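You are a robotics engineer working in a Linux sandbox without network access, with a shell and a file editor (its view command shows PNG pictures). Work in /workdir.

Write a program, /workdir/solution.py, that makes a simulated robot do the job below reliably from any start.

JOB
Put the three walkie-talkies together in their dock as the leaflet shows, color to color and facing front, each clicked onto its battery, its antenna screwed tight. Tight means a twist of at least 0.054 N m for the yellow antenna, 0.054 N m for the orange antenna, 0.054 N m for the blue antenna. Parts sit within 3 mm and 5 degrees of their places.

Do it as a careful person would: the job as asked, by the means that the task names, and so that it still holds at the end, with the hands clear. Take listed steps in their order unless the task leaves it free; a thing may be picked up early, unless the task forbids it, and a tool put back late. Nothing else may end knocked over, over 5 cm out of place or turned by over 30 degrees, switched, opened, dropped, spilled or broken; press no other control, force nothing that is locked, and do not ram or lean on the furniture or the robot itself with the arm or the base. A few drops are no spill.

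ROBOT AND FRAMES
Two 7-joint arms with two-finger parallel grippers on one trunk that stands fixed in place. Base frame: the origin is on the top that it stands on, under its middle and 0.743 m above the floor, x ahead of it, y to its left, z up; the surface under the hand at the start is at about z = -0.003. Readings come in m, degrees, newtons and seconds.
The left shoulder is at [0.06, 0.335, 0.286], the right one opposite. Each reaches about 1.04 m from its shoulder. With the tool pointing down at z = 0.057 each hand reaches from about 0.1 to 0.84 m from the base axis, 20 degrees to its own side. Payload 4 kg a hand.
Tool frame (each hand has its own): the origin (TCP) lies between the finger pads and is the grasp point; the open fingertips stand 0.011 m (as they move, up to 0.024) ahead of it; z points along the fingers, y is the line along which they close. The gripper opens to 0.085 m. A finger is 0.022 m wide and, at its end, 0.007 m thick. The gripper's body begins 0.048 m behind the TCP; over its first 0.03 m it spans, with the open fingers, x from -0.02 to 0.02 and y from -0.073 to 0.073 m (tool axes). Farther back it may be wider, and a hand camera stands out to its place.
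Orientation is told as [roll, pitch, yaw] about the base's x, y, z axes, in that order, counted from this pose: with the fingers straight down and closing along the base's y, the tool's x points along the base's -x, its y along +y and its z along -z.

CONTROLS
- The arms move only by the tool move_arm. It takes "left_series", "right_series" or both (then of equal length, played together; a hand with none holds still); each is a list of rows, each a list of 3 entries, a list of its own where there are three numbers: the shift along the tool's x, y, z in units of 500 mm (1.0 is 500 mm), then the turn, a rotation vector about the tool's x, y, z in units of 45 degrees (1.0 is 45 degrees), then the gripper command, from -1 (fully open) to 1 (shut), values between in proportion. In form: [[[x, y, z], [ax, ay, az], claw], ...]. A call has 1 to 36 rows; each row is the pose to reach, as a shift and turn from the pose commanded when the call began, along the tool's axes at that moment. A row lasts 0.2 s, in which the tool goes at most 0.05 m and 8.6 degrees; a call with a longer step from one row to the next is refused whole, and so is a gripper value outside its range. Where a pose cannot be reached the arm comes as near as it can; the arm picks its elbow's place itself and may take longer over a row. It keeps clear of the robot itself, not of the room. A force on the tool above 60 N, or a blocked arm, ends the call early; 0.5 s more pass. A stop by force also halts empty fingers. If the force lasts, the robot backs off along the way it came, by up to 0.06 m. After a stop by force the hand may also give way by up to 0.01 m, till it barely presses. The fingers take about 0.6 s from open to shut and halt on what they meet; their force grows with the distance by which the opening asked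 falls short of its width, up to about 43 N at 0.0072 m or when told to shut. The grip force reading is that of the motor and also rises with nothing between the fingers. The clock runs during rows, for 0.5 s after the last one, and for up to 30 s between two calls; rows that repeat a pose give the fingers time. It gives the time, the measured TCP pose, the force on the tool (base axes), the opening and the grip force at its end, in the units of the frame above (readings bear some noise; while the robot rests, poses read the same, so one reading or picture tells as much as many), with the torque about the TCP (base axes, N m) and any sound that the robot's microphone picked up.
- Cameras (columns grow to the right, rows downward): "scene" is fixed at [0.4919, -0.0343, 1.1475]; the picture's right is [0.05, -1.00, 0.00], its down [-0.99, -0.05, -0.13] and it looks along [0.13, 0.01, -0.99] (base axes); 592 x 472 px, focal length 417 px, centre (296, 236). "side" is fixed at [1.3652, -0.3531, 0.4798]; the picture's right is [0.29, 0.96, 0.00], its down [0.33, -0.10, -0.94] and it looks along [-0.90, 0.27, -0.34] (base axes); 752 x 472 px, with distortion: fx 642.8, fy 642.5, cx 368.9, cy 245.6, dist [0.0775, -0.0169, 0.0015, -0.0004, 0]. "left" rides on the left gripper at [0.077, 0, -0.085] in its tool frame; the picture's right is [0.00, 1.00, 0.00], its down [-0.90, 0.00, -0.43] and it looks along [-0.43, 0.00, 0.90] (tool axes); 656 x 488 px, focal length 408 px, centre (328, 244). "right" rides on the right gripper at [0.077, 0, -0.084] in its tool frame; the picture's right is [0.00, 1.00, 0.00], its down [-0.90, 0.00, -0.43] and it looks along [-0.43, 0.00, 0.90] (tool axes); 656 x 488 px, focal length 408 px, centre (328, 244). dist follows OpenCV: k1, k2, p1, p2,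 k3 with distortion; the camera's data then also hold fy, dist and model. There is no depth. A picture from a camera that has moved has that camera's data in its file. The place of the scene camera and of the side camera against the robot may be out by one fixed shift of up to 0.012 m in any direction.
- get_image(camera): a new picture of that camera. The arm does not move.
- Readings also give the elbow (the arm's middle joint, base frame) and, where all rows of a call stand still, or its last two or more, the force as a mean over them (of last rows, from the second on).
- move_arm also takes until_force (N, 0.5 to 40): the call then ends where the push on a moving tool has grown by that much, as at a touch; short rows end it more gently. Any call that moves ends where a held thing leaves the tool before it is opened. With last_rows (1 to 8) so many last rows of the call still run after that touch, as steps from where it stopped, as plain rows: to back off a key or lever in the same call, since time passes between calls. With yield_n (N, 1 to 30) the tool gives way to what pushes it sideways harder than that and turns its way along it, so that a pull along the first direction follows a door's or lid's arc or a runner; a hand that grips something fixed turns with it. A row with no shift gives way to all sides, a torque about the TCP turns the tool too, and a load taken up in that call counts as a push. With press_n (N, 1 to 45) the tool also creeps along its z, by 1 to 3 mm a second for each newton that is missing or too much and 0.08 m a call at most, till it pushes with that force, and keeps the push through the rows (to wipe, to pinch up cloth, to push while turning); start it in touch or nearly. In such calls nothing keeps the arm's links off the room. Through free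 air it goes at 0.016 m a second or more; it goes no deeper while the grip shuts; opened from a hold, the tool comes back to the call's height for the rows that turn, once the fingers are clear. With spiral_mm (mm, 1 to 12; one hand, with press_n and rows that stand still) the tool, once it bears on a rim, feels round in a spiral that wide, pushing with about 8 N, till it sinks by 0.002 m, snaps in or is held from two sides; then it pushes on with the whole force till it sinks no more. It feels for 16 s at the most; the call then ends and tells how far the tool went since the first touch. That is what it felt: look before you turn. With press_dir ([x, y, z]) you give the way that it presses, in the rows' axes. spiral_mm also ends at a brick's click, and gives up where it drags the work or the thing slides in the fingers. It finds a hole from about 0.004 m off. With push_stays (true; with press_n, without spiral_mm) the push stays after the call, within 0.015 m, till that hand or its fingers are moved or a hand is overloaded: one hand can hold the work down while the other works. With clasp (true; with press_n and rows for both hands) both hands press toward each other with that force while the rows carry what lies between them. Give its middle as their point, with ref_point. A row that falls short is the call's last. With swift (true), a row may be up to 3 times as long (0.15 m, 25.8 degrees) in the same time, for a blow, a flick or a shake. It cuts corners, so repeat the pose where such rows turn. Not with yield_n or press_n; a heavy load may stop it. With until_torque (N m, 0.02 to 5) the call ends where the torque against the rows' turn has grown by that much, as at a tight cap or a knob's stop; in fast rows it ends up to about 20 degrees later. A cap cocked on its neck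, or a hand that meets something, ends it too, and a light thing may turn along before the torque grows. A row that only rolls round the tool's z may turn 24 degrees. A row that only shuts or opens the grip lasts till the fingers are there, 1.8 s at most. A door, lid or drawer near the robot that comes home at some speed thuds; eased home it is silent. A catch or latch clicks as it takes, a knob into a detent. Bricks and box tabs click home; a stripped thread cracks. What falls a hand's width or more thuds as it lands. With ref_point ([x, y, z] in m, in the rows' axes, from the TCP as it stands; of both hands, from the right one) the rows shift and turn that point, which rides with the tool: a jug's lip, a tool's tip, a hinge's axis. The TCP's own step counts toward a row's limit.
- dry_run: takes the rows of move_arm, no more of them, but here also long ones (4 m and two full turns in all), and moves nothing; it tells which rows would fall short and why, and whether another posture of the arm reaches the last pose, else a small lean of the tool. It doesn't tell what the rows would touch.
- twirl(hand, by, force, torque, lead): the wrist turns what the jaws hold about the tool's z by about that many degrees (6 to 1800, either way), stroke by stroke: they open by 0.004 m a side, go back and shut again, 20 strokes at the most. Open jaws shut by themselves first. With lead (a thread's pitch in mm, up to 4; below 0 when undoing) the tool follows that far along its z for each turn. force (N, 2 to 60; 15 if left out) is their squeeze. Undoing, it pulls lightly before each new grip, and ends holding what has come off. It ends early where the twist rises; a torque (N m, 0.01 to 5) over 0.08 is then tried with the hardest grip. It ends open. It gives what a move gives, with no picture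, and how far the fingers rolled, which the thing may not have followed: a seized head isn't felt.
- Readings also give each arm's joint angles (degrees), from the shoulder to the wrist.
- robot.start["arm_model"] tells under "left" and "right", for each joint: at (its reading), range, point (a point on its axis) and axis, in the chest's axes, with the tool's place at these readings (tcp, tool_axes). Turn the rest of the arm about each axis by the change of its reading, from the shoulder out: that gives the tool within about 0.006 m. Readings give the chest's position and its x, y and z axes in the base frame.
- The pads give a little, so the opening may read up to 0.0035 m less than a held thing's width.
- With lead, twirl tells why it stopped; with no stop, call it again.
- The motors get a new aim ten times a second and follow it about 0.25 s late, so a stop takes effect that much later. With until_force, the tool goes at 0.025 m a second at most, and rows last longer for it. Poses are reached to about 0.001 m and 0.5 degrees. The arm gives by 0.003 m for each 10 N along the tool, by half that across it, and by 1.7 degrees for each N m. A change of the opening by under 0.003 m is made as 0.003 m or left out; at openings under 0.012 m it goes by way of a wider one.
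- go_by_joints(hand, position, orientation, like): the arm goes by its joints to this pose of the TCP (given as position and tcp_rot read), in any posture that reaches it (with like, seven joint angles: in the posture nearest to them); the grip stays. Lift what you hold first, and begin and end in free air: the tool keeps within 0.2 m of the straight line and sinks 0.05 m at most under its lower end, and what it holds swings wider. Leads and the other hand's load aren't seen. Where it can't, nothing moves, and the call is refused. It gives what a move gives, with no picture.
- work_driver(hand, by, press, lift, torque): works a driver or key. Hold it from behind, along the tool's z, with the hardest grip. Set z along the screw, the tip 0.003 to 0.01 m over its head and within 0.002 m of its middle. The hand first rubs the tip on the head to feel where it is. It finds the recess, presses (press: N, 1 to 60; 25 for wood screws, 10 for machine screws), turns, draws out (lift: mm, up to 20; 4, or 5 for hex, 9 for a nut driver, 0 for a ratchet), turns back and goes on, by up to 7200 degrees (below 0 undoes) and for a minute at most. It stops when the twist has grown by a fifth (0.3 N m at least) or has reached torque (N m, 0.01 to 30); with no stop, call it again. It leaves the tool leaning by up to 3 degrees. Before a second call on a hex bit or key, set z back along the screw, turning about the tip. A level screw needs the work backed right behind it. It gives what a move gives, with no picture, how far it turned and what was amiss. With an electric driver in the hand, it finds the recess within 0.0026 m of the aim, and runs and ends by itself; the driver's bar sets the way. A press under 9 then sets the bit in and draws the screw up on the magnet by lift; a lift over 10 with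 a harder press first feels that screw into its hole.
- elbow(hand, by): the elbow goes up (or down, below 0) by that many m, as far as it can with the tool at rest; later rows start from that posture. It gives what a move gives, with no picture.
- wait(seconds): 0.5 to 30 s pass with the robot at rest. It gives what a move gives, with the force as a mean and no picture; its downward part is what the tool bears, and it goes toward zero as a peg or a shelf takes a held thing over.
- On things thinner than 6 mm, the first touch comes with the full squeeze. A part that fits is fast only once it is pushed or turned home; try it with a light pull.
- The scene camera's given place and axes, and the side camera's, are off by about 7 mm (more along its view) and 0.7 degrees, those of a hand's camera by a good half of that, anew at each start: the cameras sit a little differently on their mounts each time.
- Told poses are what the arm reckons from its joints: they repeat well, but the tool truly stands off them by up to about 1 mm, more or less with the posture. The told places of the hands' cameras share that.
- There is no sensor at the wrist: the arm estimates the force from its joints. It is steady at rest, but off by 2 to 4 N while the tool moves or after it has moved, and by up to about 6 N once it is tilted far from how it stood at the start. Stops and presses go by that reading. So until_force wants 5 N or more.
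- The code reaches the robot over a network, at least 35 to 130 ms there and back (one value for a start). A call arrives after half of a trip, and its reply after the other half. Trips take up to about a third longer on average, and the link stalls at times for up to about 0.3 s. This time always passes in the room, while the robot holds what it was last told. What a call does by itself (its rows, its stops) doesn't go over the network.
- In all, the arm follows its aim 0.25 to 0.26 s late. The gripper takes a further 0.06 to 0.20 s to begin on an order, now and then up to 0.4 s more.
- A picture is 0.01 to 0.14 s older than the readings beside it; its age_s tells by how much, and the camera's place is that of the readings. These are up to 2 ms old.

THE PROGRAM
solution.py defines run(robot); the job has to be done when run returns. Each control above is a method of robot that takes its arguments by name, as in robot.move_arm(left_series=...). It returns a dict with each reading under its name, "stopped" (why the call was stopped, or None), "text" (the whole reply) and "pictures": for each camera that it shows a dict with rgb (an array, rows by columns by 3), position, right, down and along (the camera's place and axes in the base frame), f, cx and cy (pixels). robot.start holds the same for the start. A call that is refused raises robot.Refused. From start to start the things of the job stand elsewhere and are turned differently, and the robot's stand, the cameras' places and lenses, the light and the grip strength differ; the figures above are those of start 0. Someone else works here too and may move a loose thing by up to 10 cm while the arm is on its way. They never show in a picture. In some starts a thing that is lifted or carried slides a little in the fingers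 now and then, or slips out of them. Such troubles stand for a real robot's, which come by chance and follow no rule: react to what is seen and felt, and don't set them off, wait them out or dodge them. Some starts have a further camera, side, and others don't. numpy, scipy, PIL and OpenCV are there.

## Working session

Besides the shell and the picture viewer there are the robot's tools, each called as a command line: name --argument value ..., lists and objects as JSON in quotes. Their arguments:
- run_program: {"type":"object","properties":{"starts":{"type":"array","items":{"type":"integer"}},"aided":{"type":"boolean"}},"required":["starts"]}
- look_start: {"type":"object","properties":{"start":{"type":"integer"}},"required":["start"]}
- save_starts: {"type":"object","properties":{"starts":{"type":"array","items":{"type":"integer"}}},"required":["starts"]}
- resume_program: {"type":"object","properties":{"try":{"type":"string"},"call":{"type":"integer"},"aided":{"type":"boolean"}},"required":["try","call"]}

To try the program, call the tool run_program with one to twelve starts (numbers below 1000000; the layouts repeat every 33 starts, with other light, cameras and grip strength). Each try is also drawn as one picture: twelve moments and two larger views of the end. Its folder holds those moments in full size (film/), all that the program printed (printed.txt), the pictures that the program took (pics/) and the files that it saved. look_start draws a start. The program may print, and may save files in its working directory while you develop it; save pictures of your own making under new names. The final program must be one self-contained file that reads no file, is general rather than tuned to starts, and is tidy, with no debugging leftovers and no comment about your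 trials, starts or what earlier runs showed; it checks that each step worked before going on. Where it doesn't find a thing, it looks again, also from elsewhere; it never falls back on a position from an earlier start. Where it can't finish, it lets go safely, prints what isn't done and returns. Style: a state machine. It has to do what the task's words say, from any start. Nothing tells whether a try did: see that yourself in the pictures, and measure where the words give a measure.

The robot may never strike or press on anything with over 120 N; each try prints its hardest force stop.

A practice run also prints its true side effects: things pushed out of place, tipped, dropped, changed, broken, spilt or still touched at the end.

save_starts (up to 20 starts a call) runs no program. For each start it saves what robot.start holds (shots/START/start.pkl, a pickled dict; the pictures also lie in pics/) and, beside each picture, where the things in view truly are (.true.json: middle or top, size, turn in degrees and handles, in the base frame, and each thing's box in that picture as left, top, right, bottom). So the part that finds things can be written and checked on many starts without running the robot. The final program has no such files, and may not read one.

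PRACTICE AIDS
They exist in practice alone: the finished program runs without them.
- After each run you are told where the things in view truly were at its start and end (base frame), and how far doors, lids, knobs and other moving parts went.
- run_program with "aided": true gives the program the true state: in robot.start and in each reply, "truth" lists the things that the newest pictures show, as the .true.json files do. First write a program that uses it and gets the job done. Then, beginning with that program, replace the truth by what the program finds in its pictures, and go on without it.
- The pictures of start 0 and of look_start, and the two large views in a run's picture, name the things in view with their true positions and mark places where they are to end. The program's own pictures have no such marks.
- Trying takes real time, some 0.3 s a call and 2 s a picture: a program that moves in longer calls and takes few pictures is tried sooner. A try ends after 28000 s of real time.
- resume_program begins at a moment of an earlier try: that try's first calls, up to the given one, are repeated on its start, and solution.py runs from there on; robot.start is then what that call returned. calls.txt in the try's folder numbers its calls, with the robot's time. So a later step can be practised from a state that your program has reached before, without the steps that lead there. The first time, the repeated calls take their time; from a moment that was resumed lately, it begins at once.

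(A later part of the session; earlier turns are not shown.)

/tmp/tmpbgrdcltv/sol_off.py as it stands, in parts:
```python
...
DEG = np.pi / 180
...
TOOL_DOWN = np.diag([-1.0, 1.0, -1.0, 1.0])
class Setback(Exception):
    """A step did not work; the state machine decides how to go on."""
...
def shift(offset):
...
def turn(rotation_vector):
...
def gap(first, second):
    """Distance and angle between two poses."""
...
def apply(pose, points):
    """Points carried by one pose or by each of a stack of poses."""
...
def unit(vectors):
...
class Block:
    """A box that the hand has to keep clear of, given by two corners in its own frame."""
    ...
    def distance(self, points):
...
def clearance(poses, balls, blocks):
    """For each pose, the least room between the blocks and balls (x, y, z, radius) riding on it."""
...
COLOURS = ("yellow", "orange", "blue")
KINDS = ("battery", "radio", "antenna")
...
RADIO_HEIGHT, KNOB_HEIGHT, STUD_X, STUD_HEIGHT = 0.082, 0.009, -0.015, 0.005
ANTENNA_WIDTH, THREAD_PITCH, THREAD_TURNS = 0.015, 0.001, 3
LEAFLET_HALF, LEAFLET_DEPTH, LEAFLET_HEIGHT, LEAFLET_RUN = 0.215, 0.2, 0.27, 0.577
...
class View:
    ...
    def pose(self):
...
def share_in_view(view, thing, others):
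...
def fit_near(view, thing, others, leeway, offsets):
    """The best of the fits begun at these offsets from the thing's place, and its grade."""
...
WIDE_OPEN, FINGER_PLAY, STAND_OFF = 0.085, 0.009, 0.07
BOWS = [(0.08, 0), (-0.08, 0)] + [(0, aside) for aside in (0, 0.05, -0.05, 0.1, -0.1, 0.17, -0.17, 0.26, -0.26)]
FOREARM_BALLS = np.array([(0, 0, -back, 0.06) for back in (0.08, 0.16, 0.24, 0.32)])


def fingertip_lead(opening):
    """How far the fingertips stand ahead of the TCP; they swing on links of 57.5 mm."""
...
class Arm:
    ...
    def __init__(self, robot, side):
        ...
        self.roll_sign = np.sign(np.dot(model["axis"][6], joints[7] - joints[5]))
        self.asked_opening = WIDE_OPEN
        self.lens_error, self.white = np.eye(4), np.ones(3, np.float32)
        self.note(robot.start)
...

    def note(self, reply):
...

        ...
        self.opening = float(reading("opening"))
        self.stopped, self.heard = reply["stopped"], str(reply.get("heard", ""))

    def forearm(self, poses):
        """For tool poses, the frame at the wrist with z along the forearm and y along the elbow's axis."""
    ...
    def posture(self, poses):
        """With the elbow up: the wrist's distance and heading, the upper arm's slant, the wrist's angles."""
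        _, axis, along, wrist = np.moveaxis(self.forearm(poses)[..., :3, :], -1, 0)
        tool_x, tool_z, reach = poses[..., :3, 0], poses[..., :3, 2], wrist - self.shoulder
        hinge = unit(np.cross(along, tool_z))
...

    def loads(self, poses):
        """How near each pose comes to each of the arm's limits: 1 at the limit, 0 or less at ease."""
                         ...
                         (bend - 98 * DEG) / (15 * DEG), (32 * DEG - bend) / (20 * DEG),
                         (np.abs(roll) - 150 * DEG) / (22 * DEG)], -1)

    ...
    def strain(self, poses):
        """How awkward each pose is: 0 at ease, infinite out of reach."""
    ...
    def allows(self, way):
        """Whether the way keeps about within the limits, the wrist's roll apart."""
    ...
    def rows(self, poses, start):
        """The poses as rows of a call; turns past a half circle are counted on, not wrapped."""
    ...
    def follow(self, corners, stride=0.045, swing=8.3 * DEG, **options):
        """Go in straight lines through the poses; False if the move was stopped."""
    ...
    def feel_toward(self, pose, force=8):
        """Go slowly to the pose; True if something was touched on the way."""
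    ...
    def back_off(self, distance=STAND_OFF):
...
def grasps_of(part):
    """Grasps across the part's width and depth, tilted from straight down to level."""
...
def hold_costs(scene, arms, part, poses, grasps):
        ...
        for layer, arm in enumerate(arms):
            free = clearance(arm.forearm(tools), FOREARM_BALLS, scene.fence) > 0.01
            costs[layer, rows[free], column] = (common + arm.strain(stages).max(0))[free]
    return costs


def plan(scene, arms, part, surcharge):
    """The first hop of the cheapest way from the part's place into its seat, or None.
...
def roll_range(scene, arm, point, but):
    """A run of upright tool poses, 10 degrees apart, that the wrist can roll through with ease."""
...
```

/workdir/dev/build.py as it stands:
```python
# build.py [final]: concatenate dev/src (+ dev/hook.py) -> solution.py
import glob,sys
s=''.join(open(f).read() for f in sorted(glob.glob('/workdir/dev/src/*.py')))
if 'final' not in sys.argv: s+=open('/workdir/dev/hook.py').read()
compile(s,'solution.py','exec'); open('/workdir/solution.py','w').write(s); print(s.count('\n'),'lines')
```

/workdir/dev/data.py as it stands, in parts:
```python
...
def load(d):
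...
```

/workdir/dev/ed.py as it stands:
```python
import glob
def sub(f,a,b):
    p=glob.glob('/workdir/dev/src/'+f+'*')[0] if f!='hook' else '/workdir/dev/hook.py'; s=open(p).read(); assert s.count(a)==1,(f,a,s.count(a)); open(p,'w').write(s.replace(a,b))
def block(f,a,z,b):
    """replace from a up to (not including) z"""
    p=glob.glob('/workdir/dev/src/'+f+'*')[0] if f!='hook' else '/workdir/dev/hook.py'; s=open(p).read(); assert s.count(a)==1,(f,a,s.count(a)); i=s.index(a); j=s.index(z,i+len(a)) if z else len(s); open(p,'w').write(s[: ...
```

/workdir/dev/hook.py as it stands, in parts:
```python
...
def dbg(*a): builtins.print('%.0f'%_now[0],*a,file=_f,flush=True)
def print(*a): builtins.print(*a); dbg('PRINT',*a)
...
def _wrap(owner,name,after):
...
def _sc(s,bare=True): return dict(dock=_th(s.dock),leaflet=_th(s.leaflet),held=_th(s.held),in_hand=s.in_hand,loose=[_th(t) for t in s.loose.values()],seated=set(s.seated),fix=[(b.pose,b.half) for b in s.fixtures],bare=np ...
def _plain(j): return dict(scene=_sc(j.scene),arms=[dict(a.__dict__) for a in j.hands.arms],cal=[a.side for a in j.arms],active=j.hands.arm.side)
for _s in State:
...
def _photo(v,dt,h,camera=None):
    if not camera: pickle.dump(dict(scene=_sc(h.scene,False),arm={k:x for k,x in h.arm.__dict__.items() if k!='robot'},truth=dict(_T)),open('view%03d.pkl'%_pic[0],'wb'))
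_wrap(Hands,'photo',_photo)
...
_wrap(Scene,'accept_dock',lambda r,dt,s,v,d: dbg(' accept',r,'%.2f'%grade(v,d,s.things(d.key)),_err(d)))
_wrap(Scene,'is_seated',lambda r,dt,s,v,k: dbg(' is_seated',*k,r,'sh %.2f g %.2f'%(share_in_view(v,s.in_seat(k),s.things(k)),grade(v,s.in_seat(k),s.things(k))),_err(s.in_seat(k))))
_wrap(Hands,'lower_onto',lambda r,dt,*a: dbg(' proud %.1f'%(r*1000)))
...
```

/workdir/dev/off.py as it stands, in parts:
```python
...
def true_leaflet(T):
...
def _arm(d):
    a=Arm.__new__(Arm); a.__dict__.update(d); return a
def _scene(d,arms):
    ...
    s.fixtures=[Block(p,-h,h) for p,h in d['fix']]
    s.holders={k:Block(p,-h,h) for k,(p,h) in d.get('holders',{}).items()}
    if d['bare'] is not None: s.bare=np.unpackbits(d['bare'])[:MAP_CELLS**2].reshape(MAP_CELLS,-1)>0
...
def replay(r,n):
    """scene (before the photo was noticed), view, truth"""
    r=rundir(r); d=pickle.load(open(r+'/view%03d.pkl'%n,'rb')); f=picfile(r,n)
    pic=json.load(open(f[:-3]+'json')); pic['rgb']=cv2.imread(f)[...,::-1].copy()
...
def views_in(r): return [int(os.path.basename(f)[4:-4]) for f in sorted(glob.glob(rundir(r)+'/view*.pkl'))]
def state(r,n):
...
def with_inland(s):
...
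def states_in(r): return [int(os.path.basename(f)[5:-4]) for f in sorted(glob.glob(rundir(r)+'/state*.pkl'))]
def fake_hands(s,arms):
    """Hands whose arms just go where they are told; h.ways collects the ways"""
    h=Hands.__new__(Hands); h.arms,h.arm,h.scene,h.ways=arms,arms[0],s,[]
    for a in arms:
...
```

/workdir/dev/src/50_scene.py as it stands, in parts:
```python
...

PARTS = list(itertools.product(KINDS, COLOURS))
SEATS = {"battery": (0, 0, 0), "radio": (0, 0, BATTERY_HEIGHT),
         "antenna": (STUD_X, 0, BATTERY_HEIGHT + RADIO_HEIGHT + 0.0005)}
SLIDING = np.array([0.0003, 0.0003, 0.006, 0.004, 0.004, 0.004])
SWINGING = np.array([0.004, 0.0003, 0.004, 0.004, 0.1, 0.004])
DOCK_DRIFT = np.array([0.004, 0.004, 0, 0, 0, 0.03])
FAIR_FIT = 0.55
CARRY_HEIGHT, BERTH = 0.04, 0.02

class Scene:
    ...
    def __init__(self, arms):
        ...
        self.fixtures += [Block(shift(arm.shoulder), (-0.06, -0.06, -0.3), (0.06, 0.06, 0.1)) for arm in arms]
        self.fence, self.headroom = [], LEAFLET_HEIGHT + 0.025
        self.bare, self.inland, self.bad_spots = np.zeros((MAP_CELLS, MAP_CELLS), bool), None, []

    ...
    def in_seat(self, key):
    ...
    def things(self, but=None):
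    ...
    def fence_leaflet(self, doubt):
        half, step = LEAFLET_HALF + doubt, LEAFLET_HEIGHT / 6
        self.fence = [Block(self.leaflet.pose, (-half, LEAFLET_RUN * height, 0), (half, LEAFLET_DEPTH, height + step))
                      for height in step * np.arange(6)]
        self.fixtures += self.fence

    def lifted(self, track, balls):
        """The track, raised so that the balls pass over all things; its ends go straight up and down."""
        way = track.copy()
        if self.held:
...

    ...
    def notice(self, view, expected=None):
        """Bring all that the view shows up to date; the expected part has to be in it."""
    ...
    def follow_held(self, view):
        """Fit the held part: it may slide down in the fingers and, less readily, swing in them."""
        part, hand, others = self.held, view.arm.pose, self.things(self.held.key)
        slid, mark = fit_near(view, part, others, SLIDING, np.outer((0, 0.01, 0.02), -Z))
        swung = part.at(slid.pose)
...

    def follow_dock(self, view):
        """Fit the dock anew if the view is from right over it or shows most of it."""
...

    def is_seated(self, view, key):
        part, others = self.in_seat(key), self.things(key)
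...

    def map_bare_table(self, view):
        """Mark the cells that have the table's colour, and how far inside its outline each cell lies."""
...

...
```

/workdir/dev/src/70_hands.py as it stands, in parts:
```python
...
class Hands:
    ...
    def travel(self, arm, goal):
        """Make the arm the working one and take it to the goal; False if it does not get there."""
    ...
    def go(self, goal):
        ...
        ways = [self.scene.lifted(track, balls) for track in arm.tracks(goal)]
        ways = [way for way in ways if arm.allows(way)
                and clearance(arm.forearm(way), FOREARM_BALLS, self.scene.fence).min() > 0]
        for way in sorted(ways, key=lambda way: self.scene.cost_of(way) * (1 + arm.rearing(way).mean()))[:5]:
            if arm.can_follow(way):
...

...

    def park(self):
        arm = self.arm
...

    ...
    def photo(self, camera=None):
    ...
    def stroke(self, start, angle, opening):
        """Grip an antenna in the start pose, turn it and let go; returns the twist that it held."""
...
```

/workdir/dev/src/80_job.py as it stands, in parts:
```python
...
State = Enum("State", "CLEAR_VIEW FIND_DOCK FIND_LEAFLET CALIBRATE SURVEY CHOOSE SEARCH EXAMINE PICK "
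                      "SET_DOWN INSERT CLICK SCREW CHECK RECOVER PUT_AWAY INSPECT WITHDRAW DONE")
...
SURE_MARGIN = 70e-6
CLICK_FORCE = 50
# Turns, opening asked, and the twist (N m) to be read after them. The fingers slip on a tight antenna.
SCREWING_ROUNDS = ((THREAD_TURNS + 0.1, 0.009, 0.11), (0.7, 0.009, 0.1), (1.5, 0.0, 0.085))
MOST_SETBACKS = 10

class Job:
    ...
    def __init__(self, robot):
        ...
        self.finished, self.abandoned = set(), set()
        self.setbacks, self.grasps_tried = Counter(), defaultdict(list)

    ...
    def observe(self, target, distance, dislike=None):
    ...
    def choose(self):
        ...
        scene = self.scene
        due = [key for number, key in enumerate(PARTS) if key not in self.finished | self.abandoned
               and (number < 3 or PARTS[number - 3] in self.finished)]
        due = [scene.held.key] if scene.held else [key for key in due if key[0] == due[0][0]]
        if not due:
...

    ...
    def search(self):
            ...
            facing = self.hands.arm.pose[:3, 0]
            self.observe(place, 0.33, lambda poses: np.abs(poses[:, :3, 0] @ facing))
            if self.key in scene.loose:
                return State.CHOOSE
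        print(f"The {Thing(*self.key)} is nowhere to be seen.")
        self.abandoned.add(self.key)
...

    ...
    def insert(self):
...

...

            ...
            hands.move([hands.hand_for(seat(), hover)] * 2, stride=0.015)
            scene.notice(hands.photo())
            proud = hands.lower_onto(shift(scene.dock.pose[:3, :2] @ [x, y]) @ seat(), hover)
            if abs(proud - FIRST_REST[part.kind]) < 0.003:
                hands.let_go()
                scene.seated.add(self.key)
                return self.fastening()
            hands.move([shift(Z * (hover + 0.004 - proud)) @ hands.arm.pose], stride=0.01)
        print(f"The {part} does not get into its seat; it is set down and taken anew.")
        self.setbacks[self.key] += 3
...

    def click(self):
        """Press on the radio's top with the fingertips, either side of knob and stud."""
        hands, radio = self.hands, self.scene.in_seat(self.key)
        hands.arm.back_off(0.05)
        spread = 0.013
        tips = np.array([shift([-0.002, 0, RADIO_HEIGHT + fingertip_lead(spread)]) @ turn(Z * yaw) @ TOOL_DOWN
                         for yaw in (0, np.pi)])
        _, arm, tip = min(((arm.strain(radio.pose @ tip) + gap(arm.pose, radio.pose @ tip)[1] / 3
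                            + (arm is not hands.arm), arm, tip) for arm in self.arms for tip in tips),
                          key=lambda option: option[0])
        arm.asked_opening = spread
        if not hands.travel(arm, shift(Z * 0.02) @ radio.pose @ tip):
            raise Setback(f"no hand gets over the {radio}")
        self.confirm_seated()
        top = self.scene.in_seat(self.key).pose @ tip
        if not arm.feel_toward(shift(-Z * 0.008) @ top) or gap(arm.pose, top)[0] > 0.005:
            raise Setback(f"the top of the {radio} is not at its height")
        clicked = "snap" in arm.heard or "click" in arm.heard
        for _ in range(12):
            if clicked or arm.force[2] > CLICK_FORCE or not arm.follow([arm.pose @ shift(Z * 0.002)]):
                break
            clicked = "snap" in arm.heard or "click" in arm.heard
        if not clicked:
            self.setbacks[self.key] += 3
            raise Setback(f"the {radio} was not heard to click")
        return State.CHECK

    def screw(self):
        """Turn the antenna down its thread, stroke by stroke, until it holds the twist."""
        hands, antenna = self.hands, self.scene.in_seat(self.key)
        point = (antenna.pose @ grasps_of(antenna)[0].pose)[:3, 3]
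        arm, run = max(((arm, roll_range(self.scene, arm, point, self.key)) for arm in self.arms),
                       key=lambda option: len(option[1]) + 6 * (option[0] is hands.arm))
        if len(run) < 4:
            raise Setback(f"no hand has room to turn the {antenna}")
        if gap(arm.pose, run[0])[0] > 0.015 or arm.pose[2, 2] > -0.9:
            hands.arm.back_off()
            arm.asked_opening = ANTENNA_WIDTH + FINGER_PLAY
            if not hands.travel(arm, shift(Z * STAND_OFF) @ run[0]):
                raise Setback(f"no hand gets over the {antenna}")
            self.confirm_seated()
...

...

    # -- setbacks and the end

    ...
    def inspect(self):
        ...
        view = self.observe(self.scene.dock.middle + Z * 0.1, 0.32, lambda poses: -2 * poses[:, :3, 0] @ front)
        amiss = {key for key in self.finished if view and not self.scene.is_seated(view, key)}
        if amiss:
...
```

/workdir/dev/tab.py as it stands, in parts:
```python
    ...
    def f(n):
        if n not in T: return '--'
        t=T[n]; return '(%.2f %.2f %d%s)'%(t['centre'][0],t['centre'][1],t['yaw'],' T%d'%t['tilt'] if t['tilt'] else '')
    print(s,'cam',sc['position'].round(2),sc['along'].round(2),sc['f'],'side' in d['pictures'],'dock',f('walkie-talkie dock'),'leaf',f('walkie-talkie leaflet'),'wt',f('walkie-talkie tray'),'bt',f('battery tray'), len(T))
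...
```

```bash
cd /workdir && cat > /tmp/sup.py <<'E'
from off import *
import collections
R=collections.defaultdict(list)
for r in sorted(glob.glob('/workdir/runs/019_*')+glob.glob('/workdir/runs/020_*')):
    for n in views_in(r):
        d=pickle.load(open(r+'/view%03d.pkl'%n,'rb')); h=d['scene']['held']
        if not h or h[0]=='battery': continue
        s=off._scene(d['scene'],[off._arm(d['arm'])]) if 0 else None
        s,v,T=replay(r,n); key=s.held.key
        if np.linalg.norm(s.held.pose[:3,3]-s.in_seat(key).pose[:3,3])>0.03: continue
        s.follow_held(v)
        try: s.follow_dock(v)
        except Setback: continue
        below=PARTS[PARTS.index(key)-3]
        nm=lambda k: f"{k[1]} {'walkie-talkie' if k[0]=='radio' else k[0]}"
        H={'battery':.033,'radio':.046,'antenna':.0375}
        err=lambda th: (apply(th.pose,np.array([[0,0,H[th.kind]]]))[0]-T[nm(th.key)]['centre'])*1000
        sup=s.in_seat(below); o=s.things(below)
        fit,mark=fit_near(v,sup,o,[0.002,0.002,0,0,0,0.02],[0*X])
        a=(err(sup)-err(s.held))@s.dock.pose[:3,:2]; b=(err(fit)-err(s.held))@s.dock.pose[:3,:2]
        R[key[0]].append([*a,*b])
        if max(np.linalg.norm(a),np.linalg.norm(b))>1.8: print(r[-11:],n,key,a,b,'%.2f %.2f'%(mark,share_in_view(v,fit,o)))
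for k,a in R.items(): a=np.array(a); print(k,len(a),a.mean(0),a.std(0))
E
dev/py /tmp/sup.py
```

```text
019_start14 136 ('radio', 'blue') [-2.15  1.36] [1.01 1.07] 0.94 0.28
019_start14 454 ('antenna', 'yellow') [1.94 1.18] [1.04 0.31] 0.91 0.81
019_start17 302 ('radio', 'blue') [-0.73 -2.49] [-0.07 -1.28] 0.98 0.43
019_start18 306 ('radio', 'yellow') [ 3.58 -0.12] [ 1.2  -0.23] 0.98 0.31
019_start18 374 ('radio', 'blue') [-8.85  0.29] [-8.49  1.2 ] 0.70 0.11
019_start18 404 ('antenna', 'blue') [1.38 1.22] [0.82 0.69] 0.89 0.97
019_start18 470 ('antenna', 'orange') [ 2.35 -0.5 ] [ 1.24 -0.6 ] 0.84 0.96
019_start21 130 ('radio', 'blue') [-2.8 -0.6] [0.23 0.04] 0.99 0.28
/019_start4 195 ('radio', 'blue') [-2.43  1.15] [1.   0.73] 1.00 0.30
020_start13 185 ('radio', 'blue') [-3.93  0.56] [-0.71  0.38] 1.00 0.31
020_start16 159 ('radio', 'orange') [-2.01 -0.7 ] [-1.05 -0.29] 0.98 0.26
020_start22 153 ('radio', 'yellow') [2.63 0.59] [-0.15  0.1 ] 0.98 0.30
020_start23 241 ('antenna', 'blue') [-9.58  3.56] [-9.97  2.95] 0.90 0.94
020_start23 247 ('antenna', 'blue') [-10.44   3.21] [-10.42   2.8 ] 0.92 0.97
020_start23 253 ('antenna', 'blue') [-12.77   5.41] [-12.39   4.64] 0.90 0.98
020_start23 259 ('antenna', 'blue') [-10.94   5.09] [-10.98   4.68] 0.90 0.98
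020_start23 265 ('antenna', 'blue') [-14.16   6.82] [-13.37   6.47] 0.90 0.97
020_start23 270 ('antenna', 'blue') [-15.67   7.43] [-14.99   7.04] 0.90 0.92
020_start26 263 ('antenna', 'blue') [-2.44  0.01] [-1.83  0.24] 0.95 0.99
020_start32 128 ('radio', 'blue') [-2.07  1.84] [-2.07  1.84] 0.00 0.00
/020_start6 173 ('radio', 'yellow') [-1.19  1.48] [-0.28  1.35] 1.00 0.26
/020_start6 241 ('antenna', 'yellow') [2.58 0.9 ] [-0.8   0.57] 0.90 0.60
/020_start6 247 ('antenna', 'yellow') [2.9  0.87] [-0.47  0.59] 0.89 0.64
radio 67 [-0.53  0.11 -0.18  0.09] [1.54 0.66 1.25 0.54]
antenna 71 [-0.84  0.62 -0.99  0.25] [3.64 1.57 3.44 1.52]
```

```bash
cd /workdir
cat > /tmp/e.py <<'E'
from ed import *
# --- limb room
sub('40','FOREARM_BALLS = np.array([(0, 0, -back, 0.06) for back in (0.08, 0.16, 0.24, 0.32)])\n','LIMB_RADIUS, ELBOW_SAG = 0.06, 40 * DEG\n')
sub('40','        self.asked_opening = WIDE_OPEN\n','        self.asked_opening, self.fence, self.heard = WIDE_OPEN, [], set()\n')
sub('40','''        self.stopped, self.heard = reply["stopped"], str(reply.get("heard", ""))
''','''        self.stopped = reply["stopped"]
        self.heard |= {sound for sound in ("snap", "click", "pop") if sound in str(reply.get("heard"))}
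''')
sub('40','''    def loads(self, poses):''','''    def limb_room(self, poses):
        """The room between the fence and the arm's links, with the elbow up or sagging to either side."""
        _, axis, along, wrist = np.moveaxis(self.forearm(poses)[..., :3, :], -1, 0)
        top, line = wrist - self.fore * along, unit(wrist - self.shoulder)
        aside = np.cross(line, top - self.shoulder)
        elbows = np.array([top + np.sin(sag) * aside + (1 - np.cos(sag)) * np.cross(line, aside)
                           for sag in (-ELBOW_SAG, 0, ELBOW_SAG)])
        points = np.array([elbows + share * (end - elbows) for end, most in ((self.shoulder, 0.6), (wrist, 0.8))
                           for share in np.linspace(0, most, 5)])
        rooms = [block.distance(points).min((0, 1)) - LIMB_RADIUS for block in self.fence]
        return np.min([np.ones(wrist.shape[:-1]), *rooms], axis=0)

    def loads(self, poses):''')
sub('40','_, axis, along, wrist = np.moveaxis(self.forearm(poses)[..., :3, :], -1, 0)\n        top,','along, wrist = np.moveaxis(self.forearm(poses)[..., :3, 2:], -1, 0)\n        top,')
sub('40','''                         (np.abs(roll) - 150 * DEG) / (22 * DEG)], -1)''','''                         1 - self.limb_room(poses) / 0.02, (np.abs(roll) - 150 * DEG) / (22 * DEG)], -1)''')
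sub('70','''        ways = [way for way in ways if arm.allows(way)
                and clearance(arm.forearm(way), FOREARM_BALLS, self.scene.fence).min() > 0]
''','''        ways = [way for way in ways if arm.allows(way)]
''')
sub('60','''            free = clearance(arm.forearm(tools), FOREARM_BALLS, scene.fence) > 0.01
            costs[layer, rows[free], column] = (common + arm.strain(stages).max(0))[free]
''','''            costs[layer, rows, column] = common + arm.strain(stages).max(0)
''')
sub('50','        self.fence, self.headroom = [], LEAFLET_HEIGHT + 0.025\n','        self.arms, self.headroom = arms, LEAFLET_HEIGHT + 0.025\n')
block('50','        self.fence = [Block(self.leaflet.pose','    def lifted','''        fence = [Block(self.leaflet.pose, (-half, LEAFLET_RUN * height, 0), (half, LEAFLET_DEPTH, height + step))
                 for height in step * np.arange(6)]
        self.fixtures += fence
        for arm in self.arms:
            arm.fence = fence

''')
E
dev/py /tmp/e.py
sed -i 's/    a=Arm.__new__(Arm); a.__dict__.update(d); return a/    a=Arm.__new__(Arm); a.__dict__.update(d); a.heard=set(); return a/; s/^    s.holders={k:Block/    for a in arms: a.fence=s.fixtures[3:]\n    s.holders={k:Block/; s/h.arms,h.arm,h.scene,h.ways=arms,arms\[0\],s,\[\]/h.arms,h.arm,h.scene,h.ways,h.grip_width=arms,arms[0],s,[],0/' dev/off.py
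python3 - <<'E'
s=open('/workdir/dev/hook.py').read()
s=s.replace("arms=[dict(a.__dict__) for a in j.hands.arms]","arms=[dict(a.__dict__,fence=[]) for a in j.hands.arms]").replace("if k!='robot'}","if k not in('robot','fence')}")
open('/workdir/dev/hook.py','w').write(s)
E
cat > /tmp/pl.py <<'E'
from off import *
import time,re
# compare plans with the limb check against those logged
for r in sorted(glob.glob('/workdir/runs/020_*')+glob.glob('/workdir/runs/019_*')):
    n=states_in(r); 
    for k in n:
        s,arms=state(r,k)
        if len(s.loose)==9: break
    with_inland(s); out=[]; t=time.time()
    for key in PARTS:
        if key not in s.loose: out.append('-'); continue
        res=[]
        for f in (s.fixtures[3:],[]):
            for a in arms: a.fence=f
            h=plan(s,arms,s.loose[key],lambda a,g:0); res.append(h.cost if h else 99)
        out.append('%.1f'%res[0]+('(%.1f)'%res[1] if abs(res[0]-res[1])>.1 else ''))
        s.seated.add(key); del s.loose[key]
    print(r[-11:],*out,'%.0fs'%(time.time()-t),flush=True)
E
dev/py /tmp/pl.py
```

```text
/019_start0 0.3 0.3 0.6 8.2 5.3 0.3 1.3 0.2 0.2 23s
019_start10 0.3 0.3 0.3 0.3 0.3 0.3 0.2 0.2 0.3 23s
019_start11 0.3 0.3 1.0 0.3 0.3 6.1(5.5) 0.2 0.4 0.2 24s
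019_start14 0.3 0.3 0.3 6.0 7.9 0.3 1.3 0.2 0.2 24s
019_start17 0.5 0.3 1.1 8.2 0.3 0.3 1.3 0.3 0.2 24s
019_start18 0.5 0.3 1.0 0.3 0.3 0.3 1.3 0.2 0.2 15s
019_start19 0.3 0.3 1.3 5.4 5.0 0.3 0.2 0.6 0.4 24s
019_start20 0.3 0.3 1.2 0.3 5.2 0.3 1.3 0.7 0.2 23s
019_start21 0.3 0.3 0.3 8.4 5.8 0.4 0.3 0.4 0.3 24s
/019_start3 0.3 0.3 0.6 8.1 5.4 0.4 1.3 0.2 0.2 21s
/019_start4 0.3 0.3 0.3 0.3 0.3 0.3 0.9 0.2 0.2 20s
/019_start8 0.3 0.3 1.1 0.4 0.3 0.3 0.2 0.3 0.2 20s
020_start13 0.3 0.3 1.0 0.4 0.4 0.3 1.3 0.2 0.2 20s
020_start16 0.3 0.3 0.8 0.3 0.3 0.3 1.3 0.2 0.2 21s
020_start17 0.5 0.3 1.1 8.2 0.3 0.3 1.3 0.3 0.2 22s
020_start19 0.3 0.3 1.1 5.4 5.1 0.3 0.2 0.6 0.4 22s
020_start21 0.3 0.3 0.3 8.6 6.0 0.4 0.3 0.4 0.3 21s
020_start22 0.3 0.3 1.5 0.3 0.3 5.2 1.3 0.3 0.2 23s
020_start23 0.5 0.3 0.3 0.3 0.3 5.3 0.5 0.2 0.2 21s
020_start26 0.3 0.3 0.3 0.3 5.5 6.0 0.2 0.2 0.2 22s
020_start27 0.3 0.3 1.2 0.3 8.2 0.3 0.2 1.3 1.0 22s
020_start28 0.3 0.3 1.4 0.3 0.3 0.5 1.3 0.2 0.2 22s
020_start32 0.5 0.3 1.3 5.3(5.2) 99.0 3.5 0.2 0.7 1.3 22s
/020_start6 0.4 0.3 3.9 0.3 0.3 7.1 0.9 0.8 0.2 21s
```

```bash
cd /workdir && cat > /tmp/x.py <<'E'
from off import *
r='020_start23'
print([n for n in views_in(r) if 405<n<425])
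s,v,T=replay(r,417); a=v.arm
print(a.limb_room(a.pose),a.loads(a.pose),np.array(a.posture(a.pose))*[1,57,57,57,57,57],a.upper,a.fore,a.hand)
print(s.leaflet.pose[:3,3],true_leaflet(T).pose[:3,3],a.shoulder)
E
dev/py /tmp/x.py; sed -n 532,546p runs/020_start23/dbg.txt | dev/c 260
```

```text
[411, 417, 424]
0.005664607772309607 [ 0.65 -7.62 -2.98 -0.27  0.54 -3.71  0.72 -0.8 ] [   0.71   10.9    82.     44.79  105.6  -131.76] 0.4208392210809254 0.31439823472786865 0.30950016155084636
[ 0.4  -0.39  0.  ] [ 0.39 -0.39 -0.01] [ 0.06 -0.33  0.29]
663 PRINT The yellow antenna holds a twist of 0.20 N m.
663 == CHECK antenna yellow
665 . 410 move_ r 6 [ 490.3 -151.2 270.2] j [ 4 26 -28 83 12 74 35] F [0.8, -0.1, -2.1] Mz 0.05 op 0.0237 0.1 
665 pic 411 0.1s dock True sh 0.42 g 0.91 err[-0.1 0. 0.4] yaw -1 tilt 0/0
665 is_seated antenna yellow True sh 1.01 g 0.89 err[-0.6 -0.2 0.4] yaw 0 tilt 0/0
665 == CHOOSE antenna yellow
665 plan 1.8s blue antenna ('5.21', 'right', (270, -30), False)
665 == PICK antenna blue
671 . 413 move_ r 16 [543.5 -25.3 80.1] j [ 0 86 -51 34 0 100 116] F [0.3, -1.5, 2.7] Mz -0.2 op 0.0237 0.1 STOP stopped in (right hand): the arm was blocked (upper arm on some 
671 PRINT pick: the right arm was stopped: stopped in (right hand): the arm was blocked (upper arm on something outside); the commanded pose is now the measured one
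671 == RECOVER antenna blue
671 == CHOOSE antenna blue
671 plan 1.8s blue antenna ('6.81', 'right', (270, -30), False)
671 == PICK antenna blue
674 . 414 elbow r 0 [543.6 -25.2 80.3] j [ 6 80 -19 35 -28 103 127] F [0.5, -1.6, 3.1] Mz -0.05 op 0.0237 0.0 
```

```bash
cd /workdir && cat > /tmp/e.py <<'E'
from ed import *
sub('40','LIMB_RADIUS, ELBOW_SAG = 0.06, 40 * DEG','LIMB_RADIUS, ELBOW_SAG = 0.065, 55 * DEG')
# --- seats
sub('50','DOCK_DRIFT = np.array([0.004, 0.004, 0, 0, 0, 0.03])\n','DOCK_DRIFT = np.array([0.004, 0.004, 0, 0, 0, 0.03])\nSEAT_PLAY = np.array([0.002, 0.002, 0, 0, 0, 0.02])\n')
block('50','    def is_seated','    def map_bare_table','''    def sees_seated(self, view, key):
        """Whether the view shows the part in its seat, None if it is hidden. The dock is centred on it."""
        part, others = self.in_seat(key), self.things(key)
        if share_in_view(view, part, others) < 0.2:
            return None
        fit, mark = fit_near(view, part, others, SEAT_PLAY, [0 * X])
        if mark < FAIR_FIT + 0.07 or gap(fit.pose, part.pose)[0] > 0.008:
            return False
        self.dock.pose = shift(fit.middle - part.middle) @ self.dock.pose
        return True

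''')
sub('50','np.outer((0, 0.01, 0.02), -Z))','np.outer(np.arange(6) * 0.01, -Z))')
sub('50','''PARTS = list(itertools.product(KINDS, COLOURS))
''','''PARTS = list(itertools.product(KINDS, COLOURS))
BENEATH = dict(zip(PARTS[3:], PARTS))
''')
sub('80','''        due = [key for number, key in enumerate(PARTS) if key not in self.finished | self.abandoned
               and (number < 3 or PARTS[number - 3] in self.finished)]
''','''        due = [key for key in PARTS if key not in self.finished | self.abandoned
               and (key not in BENEATH or BENEATH[key] in self.finished)]
''')
sub('80','''            self.observe(place, 0.33, lambda poses: np.abs(poses[:, :3, 0] @ facing))
            if self.key in scene.loose:
                return State.CHOOSE
''','''            view = self.observe(place, 0.33, lambda poses: np.abs(poses[:, :3, 0] @ facing))
            if view and self.key not in scene.loose and scene.sees_seated(view, self.key):
                scene.seated.add(self.key)
            if self.key in {*scene.loose, *scene.seated}:
                return State.CHOOSE
''')
sub('80','''            scene.notice(hands.photo())
            proud =''','''            view = hands.photo()
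            scene.notice(view)
            if not hands.holds_squarely():
                break
            if self.key in BENEATH:
                scene.sees_seated(view, BENEATH[self.key])
            proud =''')
sub('80','''                scene.seated.add(self.key)
                return self.fastening()
            hands''','''                scene.seated.add(self.key)
                self.turned[self.key] = 0
                return self.fastening()
            hands''')
sub('80','self.setbacks, self.grasps_tried = Counter(), defaultdict(list)','self.setbacks, self.turned, self.grasps_tried = Counter(), Counter(), defaultdict(list)')
sub('70','''    def park(self):''','''    def holds_squarely(self):
        return abs(self.arm.opening - self.grip_width) < 0.0025

    def park(self):''')
block('80','    def click','    # -- setbacks and the end','''    def click(self):
        """Press on the radio's top with the fingertips, either side of knob and stud."""
        hands, radio = self.hands, self.scene.in_seat(self.key)
        hands.arm.back_off(0.05)
        presses = PRESSES_BESIDE_ANTENNA if ("antenna", radio.colour) in self.scene.seated else PRESSES
        tips = [shift([x, 0, RADIO_HEIGHT + 0.011 * lean * DEG]) @ turn(Y * lean * DEG) @ turn(Z * yaw * DEG)
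                @ TOOL_DOWN @ shift(-Z * fingertip_lead(PRESS_SPREAD)) for x, lean, yaw in presses]
        _, arm, tip = min(((arm.strain(radio.pose @ tip) + gap(arm.pose, radio.pose @ tip)[1] / 3
                            + (arm is not hands.arm), arm, tip) for arm in self.arms for tip in tips),
                          key=lambda option: option[0])
        arm.asked_opening = PRESS_SPREAD
        if not hands.travel(arm, shift(Z * 0.02) @ radio.pose @ tip):
            raise Setback(f"no hand gets over the {radio}")
        self.confirm_seated()
        top = self.scene.in_seat(self.key).pose @ tip
        arm.heard.clear()
        if not arm.feel_toward(shift(-Z * 0.008) @ top) or gap(arm.pose, top)[0] > 0.005:
            raise Setback(f"the top of the {radio} is not at its height")
        for _ in range(12):
            if arm.heard & CLICKS or arm.force[2] > CLICK_FORCE or not arm.follow([shift(-Z * 0.002) @ arm.pose]):
                break
        if not arm.heard & CLICKS:
            self.setbacks[self.key] += 3
            raise Setback(f"the {radio} was not heard to click")
        return State.CHECK

    def screw(self):
        """Run the antenna down its thread in long strokes, then go on in short ones until it holds."""
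        hands, antenna = self.hands, self.scene.in_seat(self.key)
        point = (antenna.pose @ grasps_of(antenna)[0].pose)[:3, 3]
        arm, run = max(((arm, roll_range(self.scene, arm, point, self.key)) for arm in self.arms),
                       key=lambda option: len(option[1]) + 6 * (option[0] is hands.arm))
        if len(run) < 4:
            raise Setback(f"no hand has room to turn the {antenna}")
        if gap(arm.pose, run[0])[0] > 0.015 or arm.pose[2, 2] > -0.9:
            hands.arm.back_off()
            arm.asked_opening = ANTENNA_WIDTH + FINGER_PLAY
            if not hands.travel(arm, shift(Z * STAND_OFF) @ run[0]):
                raise Setback(f"no hand gets over the {antenna}")
            self.confirm_seated()
        start = shift(self.scene.in_seat(self.key).middle - antenna.middle) @ run[0]
        while self.turned[self.key] < FREE_RUN:
            angle = np.clip(FREE_RUN - self.turned[self.key], 10 * DEG, (len(run) - 1) * 10 * DEG)
            self.turned[self.key] += angle
            hands.stroke(start, angle, LIGHT_GRIP)
        twists = []
        for opening, angle in SHORT_STROKES:
            twists.append(hands.stroke(start, angle * DEG, opening))
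            if sum(twists[-5:]) / 5 > SURE_TWIST:
                print(f"The {antenna} holds a twist of {np.mean(twists[-5:]):.2f} N m.")
                return State.CHECK
        self.setbacks[self.key] += 3
        raise Setback(f"the {antenna} does not get tight")

    def confirm_seated(self):
        view, part = self.hands.photo(), self.scene.in_seat(self.key)
        self.scene.notice(view)
        if self.scene.sees_seated(view, self.key) is False:
            self.scene.seated.remove(self.key)
            raise Setback(f"the {part} is not in its seat")

    def check(self):
        arm = self.hands.arm
        arm.back_off(0.08)
        if "pop" in arm.heard:
            print(f"The {self.key[1]} radio has come off its battery.")
            self.finished.discard(("radio", self.key[1]))
        arm.heard.clear()
        self.confirm_seated()
        self.finished.add(self.key)
        return State.CHOOSE

''')
block('80','CLICK_FORCE = 50','MOST_SETBACKS','''# Where along a radio's top the fingertips press, and the hand's lean and yaw in degrees.
PRESSES, PRESSES_BESIDE_ANTENNA = ((-0.002, 0, 0), (-0.002, 0, 180)), ((0.004, 10, 0),)
PRESS_SPREAD, CLICK_FORCE, CLICKS = 0.014, 50, {"snap", "click"}
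# The fingers slip on a tight antenna; in a long stroke they would lever the radio off its battery.
FREE_RUN, LIGHT_GRIP, SURE_TWIST = THREAD_TURNS * 2 * np.pi - 15 * DEG, 0.009, 0.095
SHORT_STROKES = list(itertools.product([LIGHT_GRIP] * 3 + [0] * 4, (24, 12, 28, 16, 20)))
''')
sub('80','if view and not self.scene.is_seated(view, key)}','if view and self.scene.sees_seated(view, key) is False}')
sub('hook',"_wrap(Scene,'is_seated',lambda r,dt,s,v,k: dbg(' is_seated'","_wrap(Scene,'sees_seated',lambda r,dt,s,v,k: dbg(' is_seated'")
E
dev/py /tmp/e.py; dev/py /tmp/x.py; sed -n 364,392p runs/020_start6/dbg.txt | dev/c 200; sed -n 370,392p runs/020_start22/dbg.txt | dev/c 200
```

```text
[411, 417, 424]
-0.006982374328767207 [ 0.65 -7.62 -2.98 -0.27  0.54 -3.71  1.35 -0.8 ] [   0.71   10.9    82.     44.79  105.6  -131.76] 0.4208392210809254 0.31439823472786865 0.30950016155084636
[ 0.4  -0.39  0.  ] [ 0.39 -0.39 -0.01] [ 0.06 -0.33  0.29]
439 PRINT screw: the antenna is not between the fingers
439 == RECOVER antenna yellow
440 . 253 move_ l 5 [174.2 187.2 257.4] j [ 43 -15 -6 128 -2 66 -65] F [-1.6, 0.6, -1.4] Mz -0.01 op 0.0086 0.0 
440 == CHOOSE antenna yellow
440 == SCREW antenna yellow
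442 . 254 move_ l 5 [173.9 187.6 327.8] j [ 42 -18 -6 117 -2 81 -64] F [0.7, -0.2, -0.6] Mz -0.08 op 0.0086 0.1 
444 . 256 move_ l 4 [175.2 186.7 255.4] j [ 43 -14 -6 128 -2 66 -66] F [0.5, 0.0, -0.9] Mz 0.22 op 0.0238 0.1 
444 pic 257 0.6s dock True sh 0.47 g 0.80 err[-3.7 -0.1 -1.2] yaw 1 tilt 0/0
444 is_seated antenna yellow False sh 1.00 g 0.35 err[ 54.1 -54.4 183.8] yaw 0 tilt 0/90
444 PRINT screw: the yellow antenna is not in its seat
444 == RECOVER antenna yellow
444 == CHOOSE antenna yellow
444 == SEARCH antenna yellow
448 . 259 move_ l 14 [187. 146.9 246.1] j [ 57 -7 2 125 0 62 20] F [-0.6, 0.6, 1.5] Mz -0.09 op 0.0853 0.0 
448 pic 260 0.4s dock True sh 0.57 g 0.80 err[-1.2 4.2 -1.2] yaw 1 tilt 0/0
452 . 262 move_ l 13 [215.5 197.7 245.7] j [ 41 -11 1 128 0 62 -55] F [-0.7, -0.9, -1.2] Mz 0.15 op 0.0853 0.1 
452 pic 263 0.7s dock True sh 0.58 g 0.80 err[-1.1 -0. -1.2] yaw 1 tilt 0/0
452 NEW yellow antenna g 0.70 m 0 err[0.4 1. 3.2] yaw 0 tilt 90/90
452 == CHOOSE antenna yellow
452 plan 1.8s yellow antenna None
452 plan 1.7s orange antenna ('1.26', 'left', (240, -15), False)
452 == PICK antenna orange
460 . 265 move_ l 12 [457.4 285.7 101.5] j [ 11 34 20 106 -29 55 -34] F [0.0, -1.4, 0.6] Mz 0.2 op 0.0238 0.1 
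460 pic 266 0.2s dock False sh 0.10 g 0.72 err[-1.1 -0. -1.2] yaw 1 tilt 0/0
460 exp orange antenna g 0.83 m 0 err[-1.3 -0.6 -2.1] yaw 0 tilt 0/0
461 . 267 move_ l 1 [456.8 283.8 98.3] j [ 11 34 20 107 -29 54 -32] F [-1.3, -0.5, -1.4] Mz 0.19 op 0.0238 0.0 
464 . 268 move_ l 14 [448.2 267.7 34.6] j [ 10 41 16 110 -34 44 -29] F [-1.0, -0.2, -0.9] Mz 0.13 op 0.0238 0.1 
465 . 269 move_ l 1 [448.4 267.5 34.9] j [ 10 41 16 110 -34 44 -29] F [-0.6, -0.4, -0.6] Mz 0.13 op 0.0148 37.9 
467 . 270 move_ l 3 [448.4 268. 59.3] j [ 11 38 18 109 -32 48 -31] F [-0.4, 0.3, -2.4] Mz 0.15 op 0.0148 39.1 
473 . 308 move_ r 4 [367.2 2.5 188.2] j [ 30 29 -25 95 14 60 58] F [-1.8, -0.6, 0.3] Mz 0.05 op 0.0235 0.1 
474 . 309 move_ r 1 [367.2 2.4 187.9] j [ 30 29 -25 95 14 59 58] F [-1.5, -0.5, 0.4] Mz 0.02 op 0.0149 19.0 
478 . 310 move_ r 17 [366.7 2.6 189.7] j [ 53 26 9 96 -4 59 -66] F [-0.9, -1.0, 0.3] Mz 0.05 op 0.0089 0.1 STOP stopped in (right hand): the held thing left the tool; the comm HEARD pop
478 PRINT screw: the right arm was stopped: stopped in (right hand): the held thing left the tool; the commanded pose is now the measured one
478 == RECOVER antenna blue
480 . 311 move_ r 5 [366.6 2.4 260.1] j [ 53 22 9 88 -3 70 -67] F [-1.0, -0.2, 0.3] Mz 0.19 op 0.0089 0.2 
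480 == CHOOSE antenna blue
480 == SCREW antenna blue
481 . 312 move_ r 5 [367.2 2.8 330. ] j [ 53 20 9 78 -3 82 -67] F [-0.7, -1.0, -0.4] Mz 0.12 op 0.0089 0.1 
486 . 314 move_ r 21 [366.5 2.9 258.1] j [ 35 23 -18 88 8 70 63] F [-0.2, -0.8, 0.5] Mz 0.15 op 0.0235 0.0 
486 pic 315 0.1s dock True sh 0.47 g 0.90 err[ 0.7 -0.3 -0.1] yaw 0 tilt 0/0
486 is_seated antenna blue False sh 1.00 g 0.46 err[-17.7 6.3 -1.1] yaw 0 tilt 0/9
486 PRINT screw: the blue antenna is not in its seat
486 == RECOVER antenna blue
486 == CHOOSE antenna blue
486 == SEARCH antenna blue
490 . 317 move_ r 14 [403.3 22.9 248.7] j [ 46 28 1 81 0 71 -15] F [-0.2, -1.5, 0.3] Mz -0.12 op 0.0852 0.1 
490 pic 318 0.2s dock True sh 0.57 g 0.89 err[-0. -0.3 -0.1] yaw 0 tilt 0/0
494 . 320 move_ r 14 [345.6 36.7 248.1] j [ 39 25 -20 87 9 69 60] F [-0.2, 0.7, 0.3] Mz 0.09 op 0.0852 0.0 
494 pic 321 0.1s dock True sh 0.53 g 0.90 err[ 1. -0.6 -0.1] yaw 0 tilt 0/0
497 . 323 move_ r 13 [424.4 -62.9 249.6] j [37 22 1 89 0 69 -6] F [0.0, -0.5, 0.2] Mz 0.09 op 0.0852 0.2 
497 pic 324 0.1s dock True sh 0.53 g 0.91 err[ 0.3 0. -0.1] yaw 0 tilt 0/0
501 . 326 move_ r 15 [203.3 98.8 248.8] j [ 56 24 -23 89 10 69 40] F [-0.4, -0.4, 0.1] Mz 0.0 op 0.0852 0.1 
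```

```bash
cd /workdir && grep -ho "HEARD.*" runs/0*/dbg.txt | sort | uniq -c; python3 dev/build.py && python3 -c "import ast;ast.parse(open('solution.py').read())" && sed -i 's/^for r in sorted.*/for r in sorted(glob.glob("\/workdir\/runs\/020_*"))[:4]+glob.glob("\/workdir\/runs\/019_start1[01]"):/' /tmp/pl.py && dev/py /tmp/pl.py
```

```text
      2 HEARD pop
    101 HEARD snap
      2 HEARD thud
      1 HEARD thud, thud
1764 lines
020_start13 0.3 0.3 1.0 0.4 0.4 0.3 1.4 0.6(0.2) 0.2 25s
020_start16 0.3 0.3 1.2(0.8) 0.3 0.3 0.3 1.5(1.3) 0.5(0.2) 0.2 25s
020_start17 0.5 0.3 1.1 8.2 0.3 0.3 1.4(1.3) 0.4(0.3) 0.2 25s
020_start19 0.3 0.3 1.1 5.4 5.1 0.3 0.2 0.6 0.4 24s
019_start10 0.3 0.3 0.3 0.3 0.3 0.3 0.2 0.2 0.3 23s
019_start11 0.3 0.3 1.0 0.3 0.3 6.1(5.5) 0.2 0.4 0.2 23s
```

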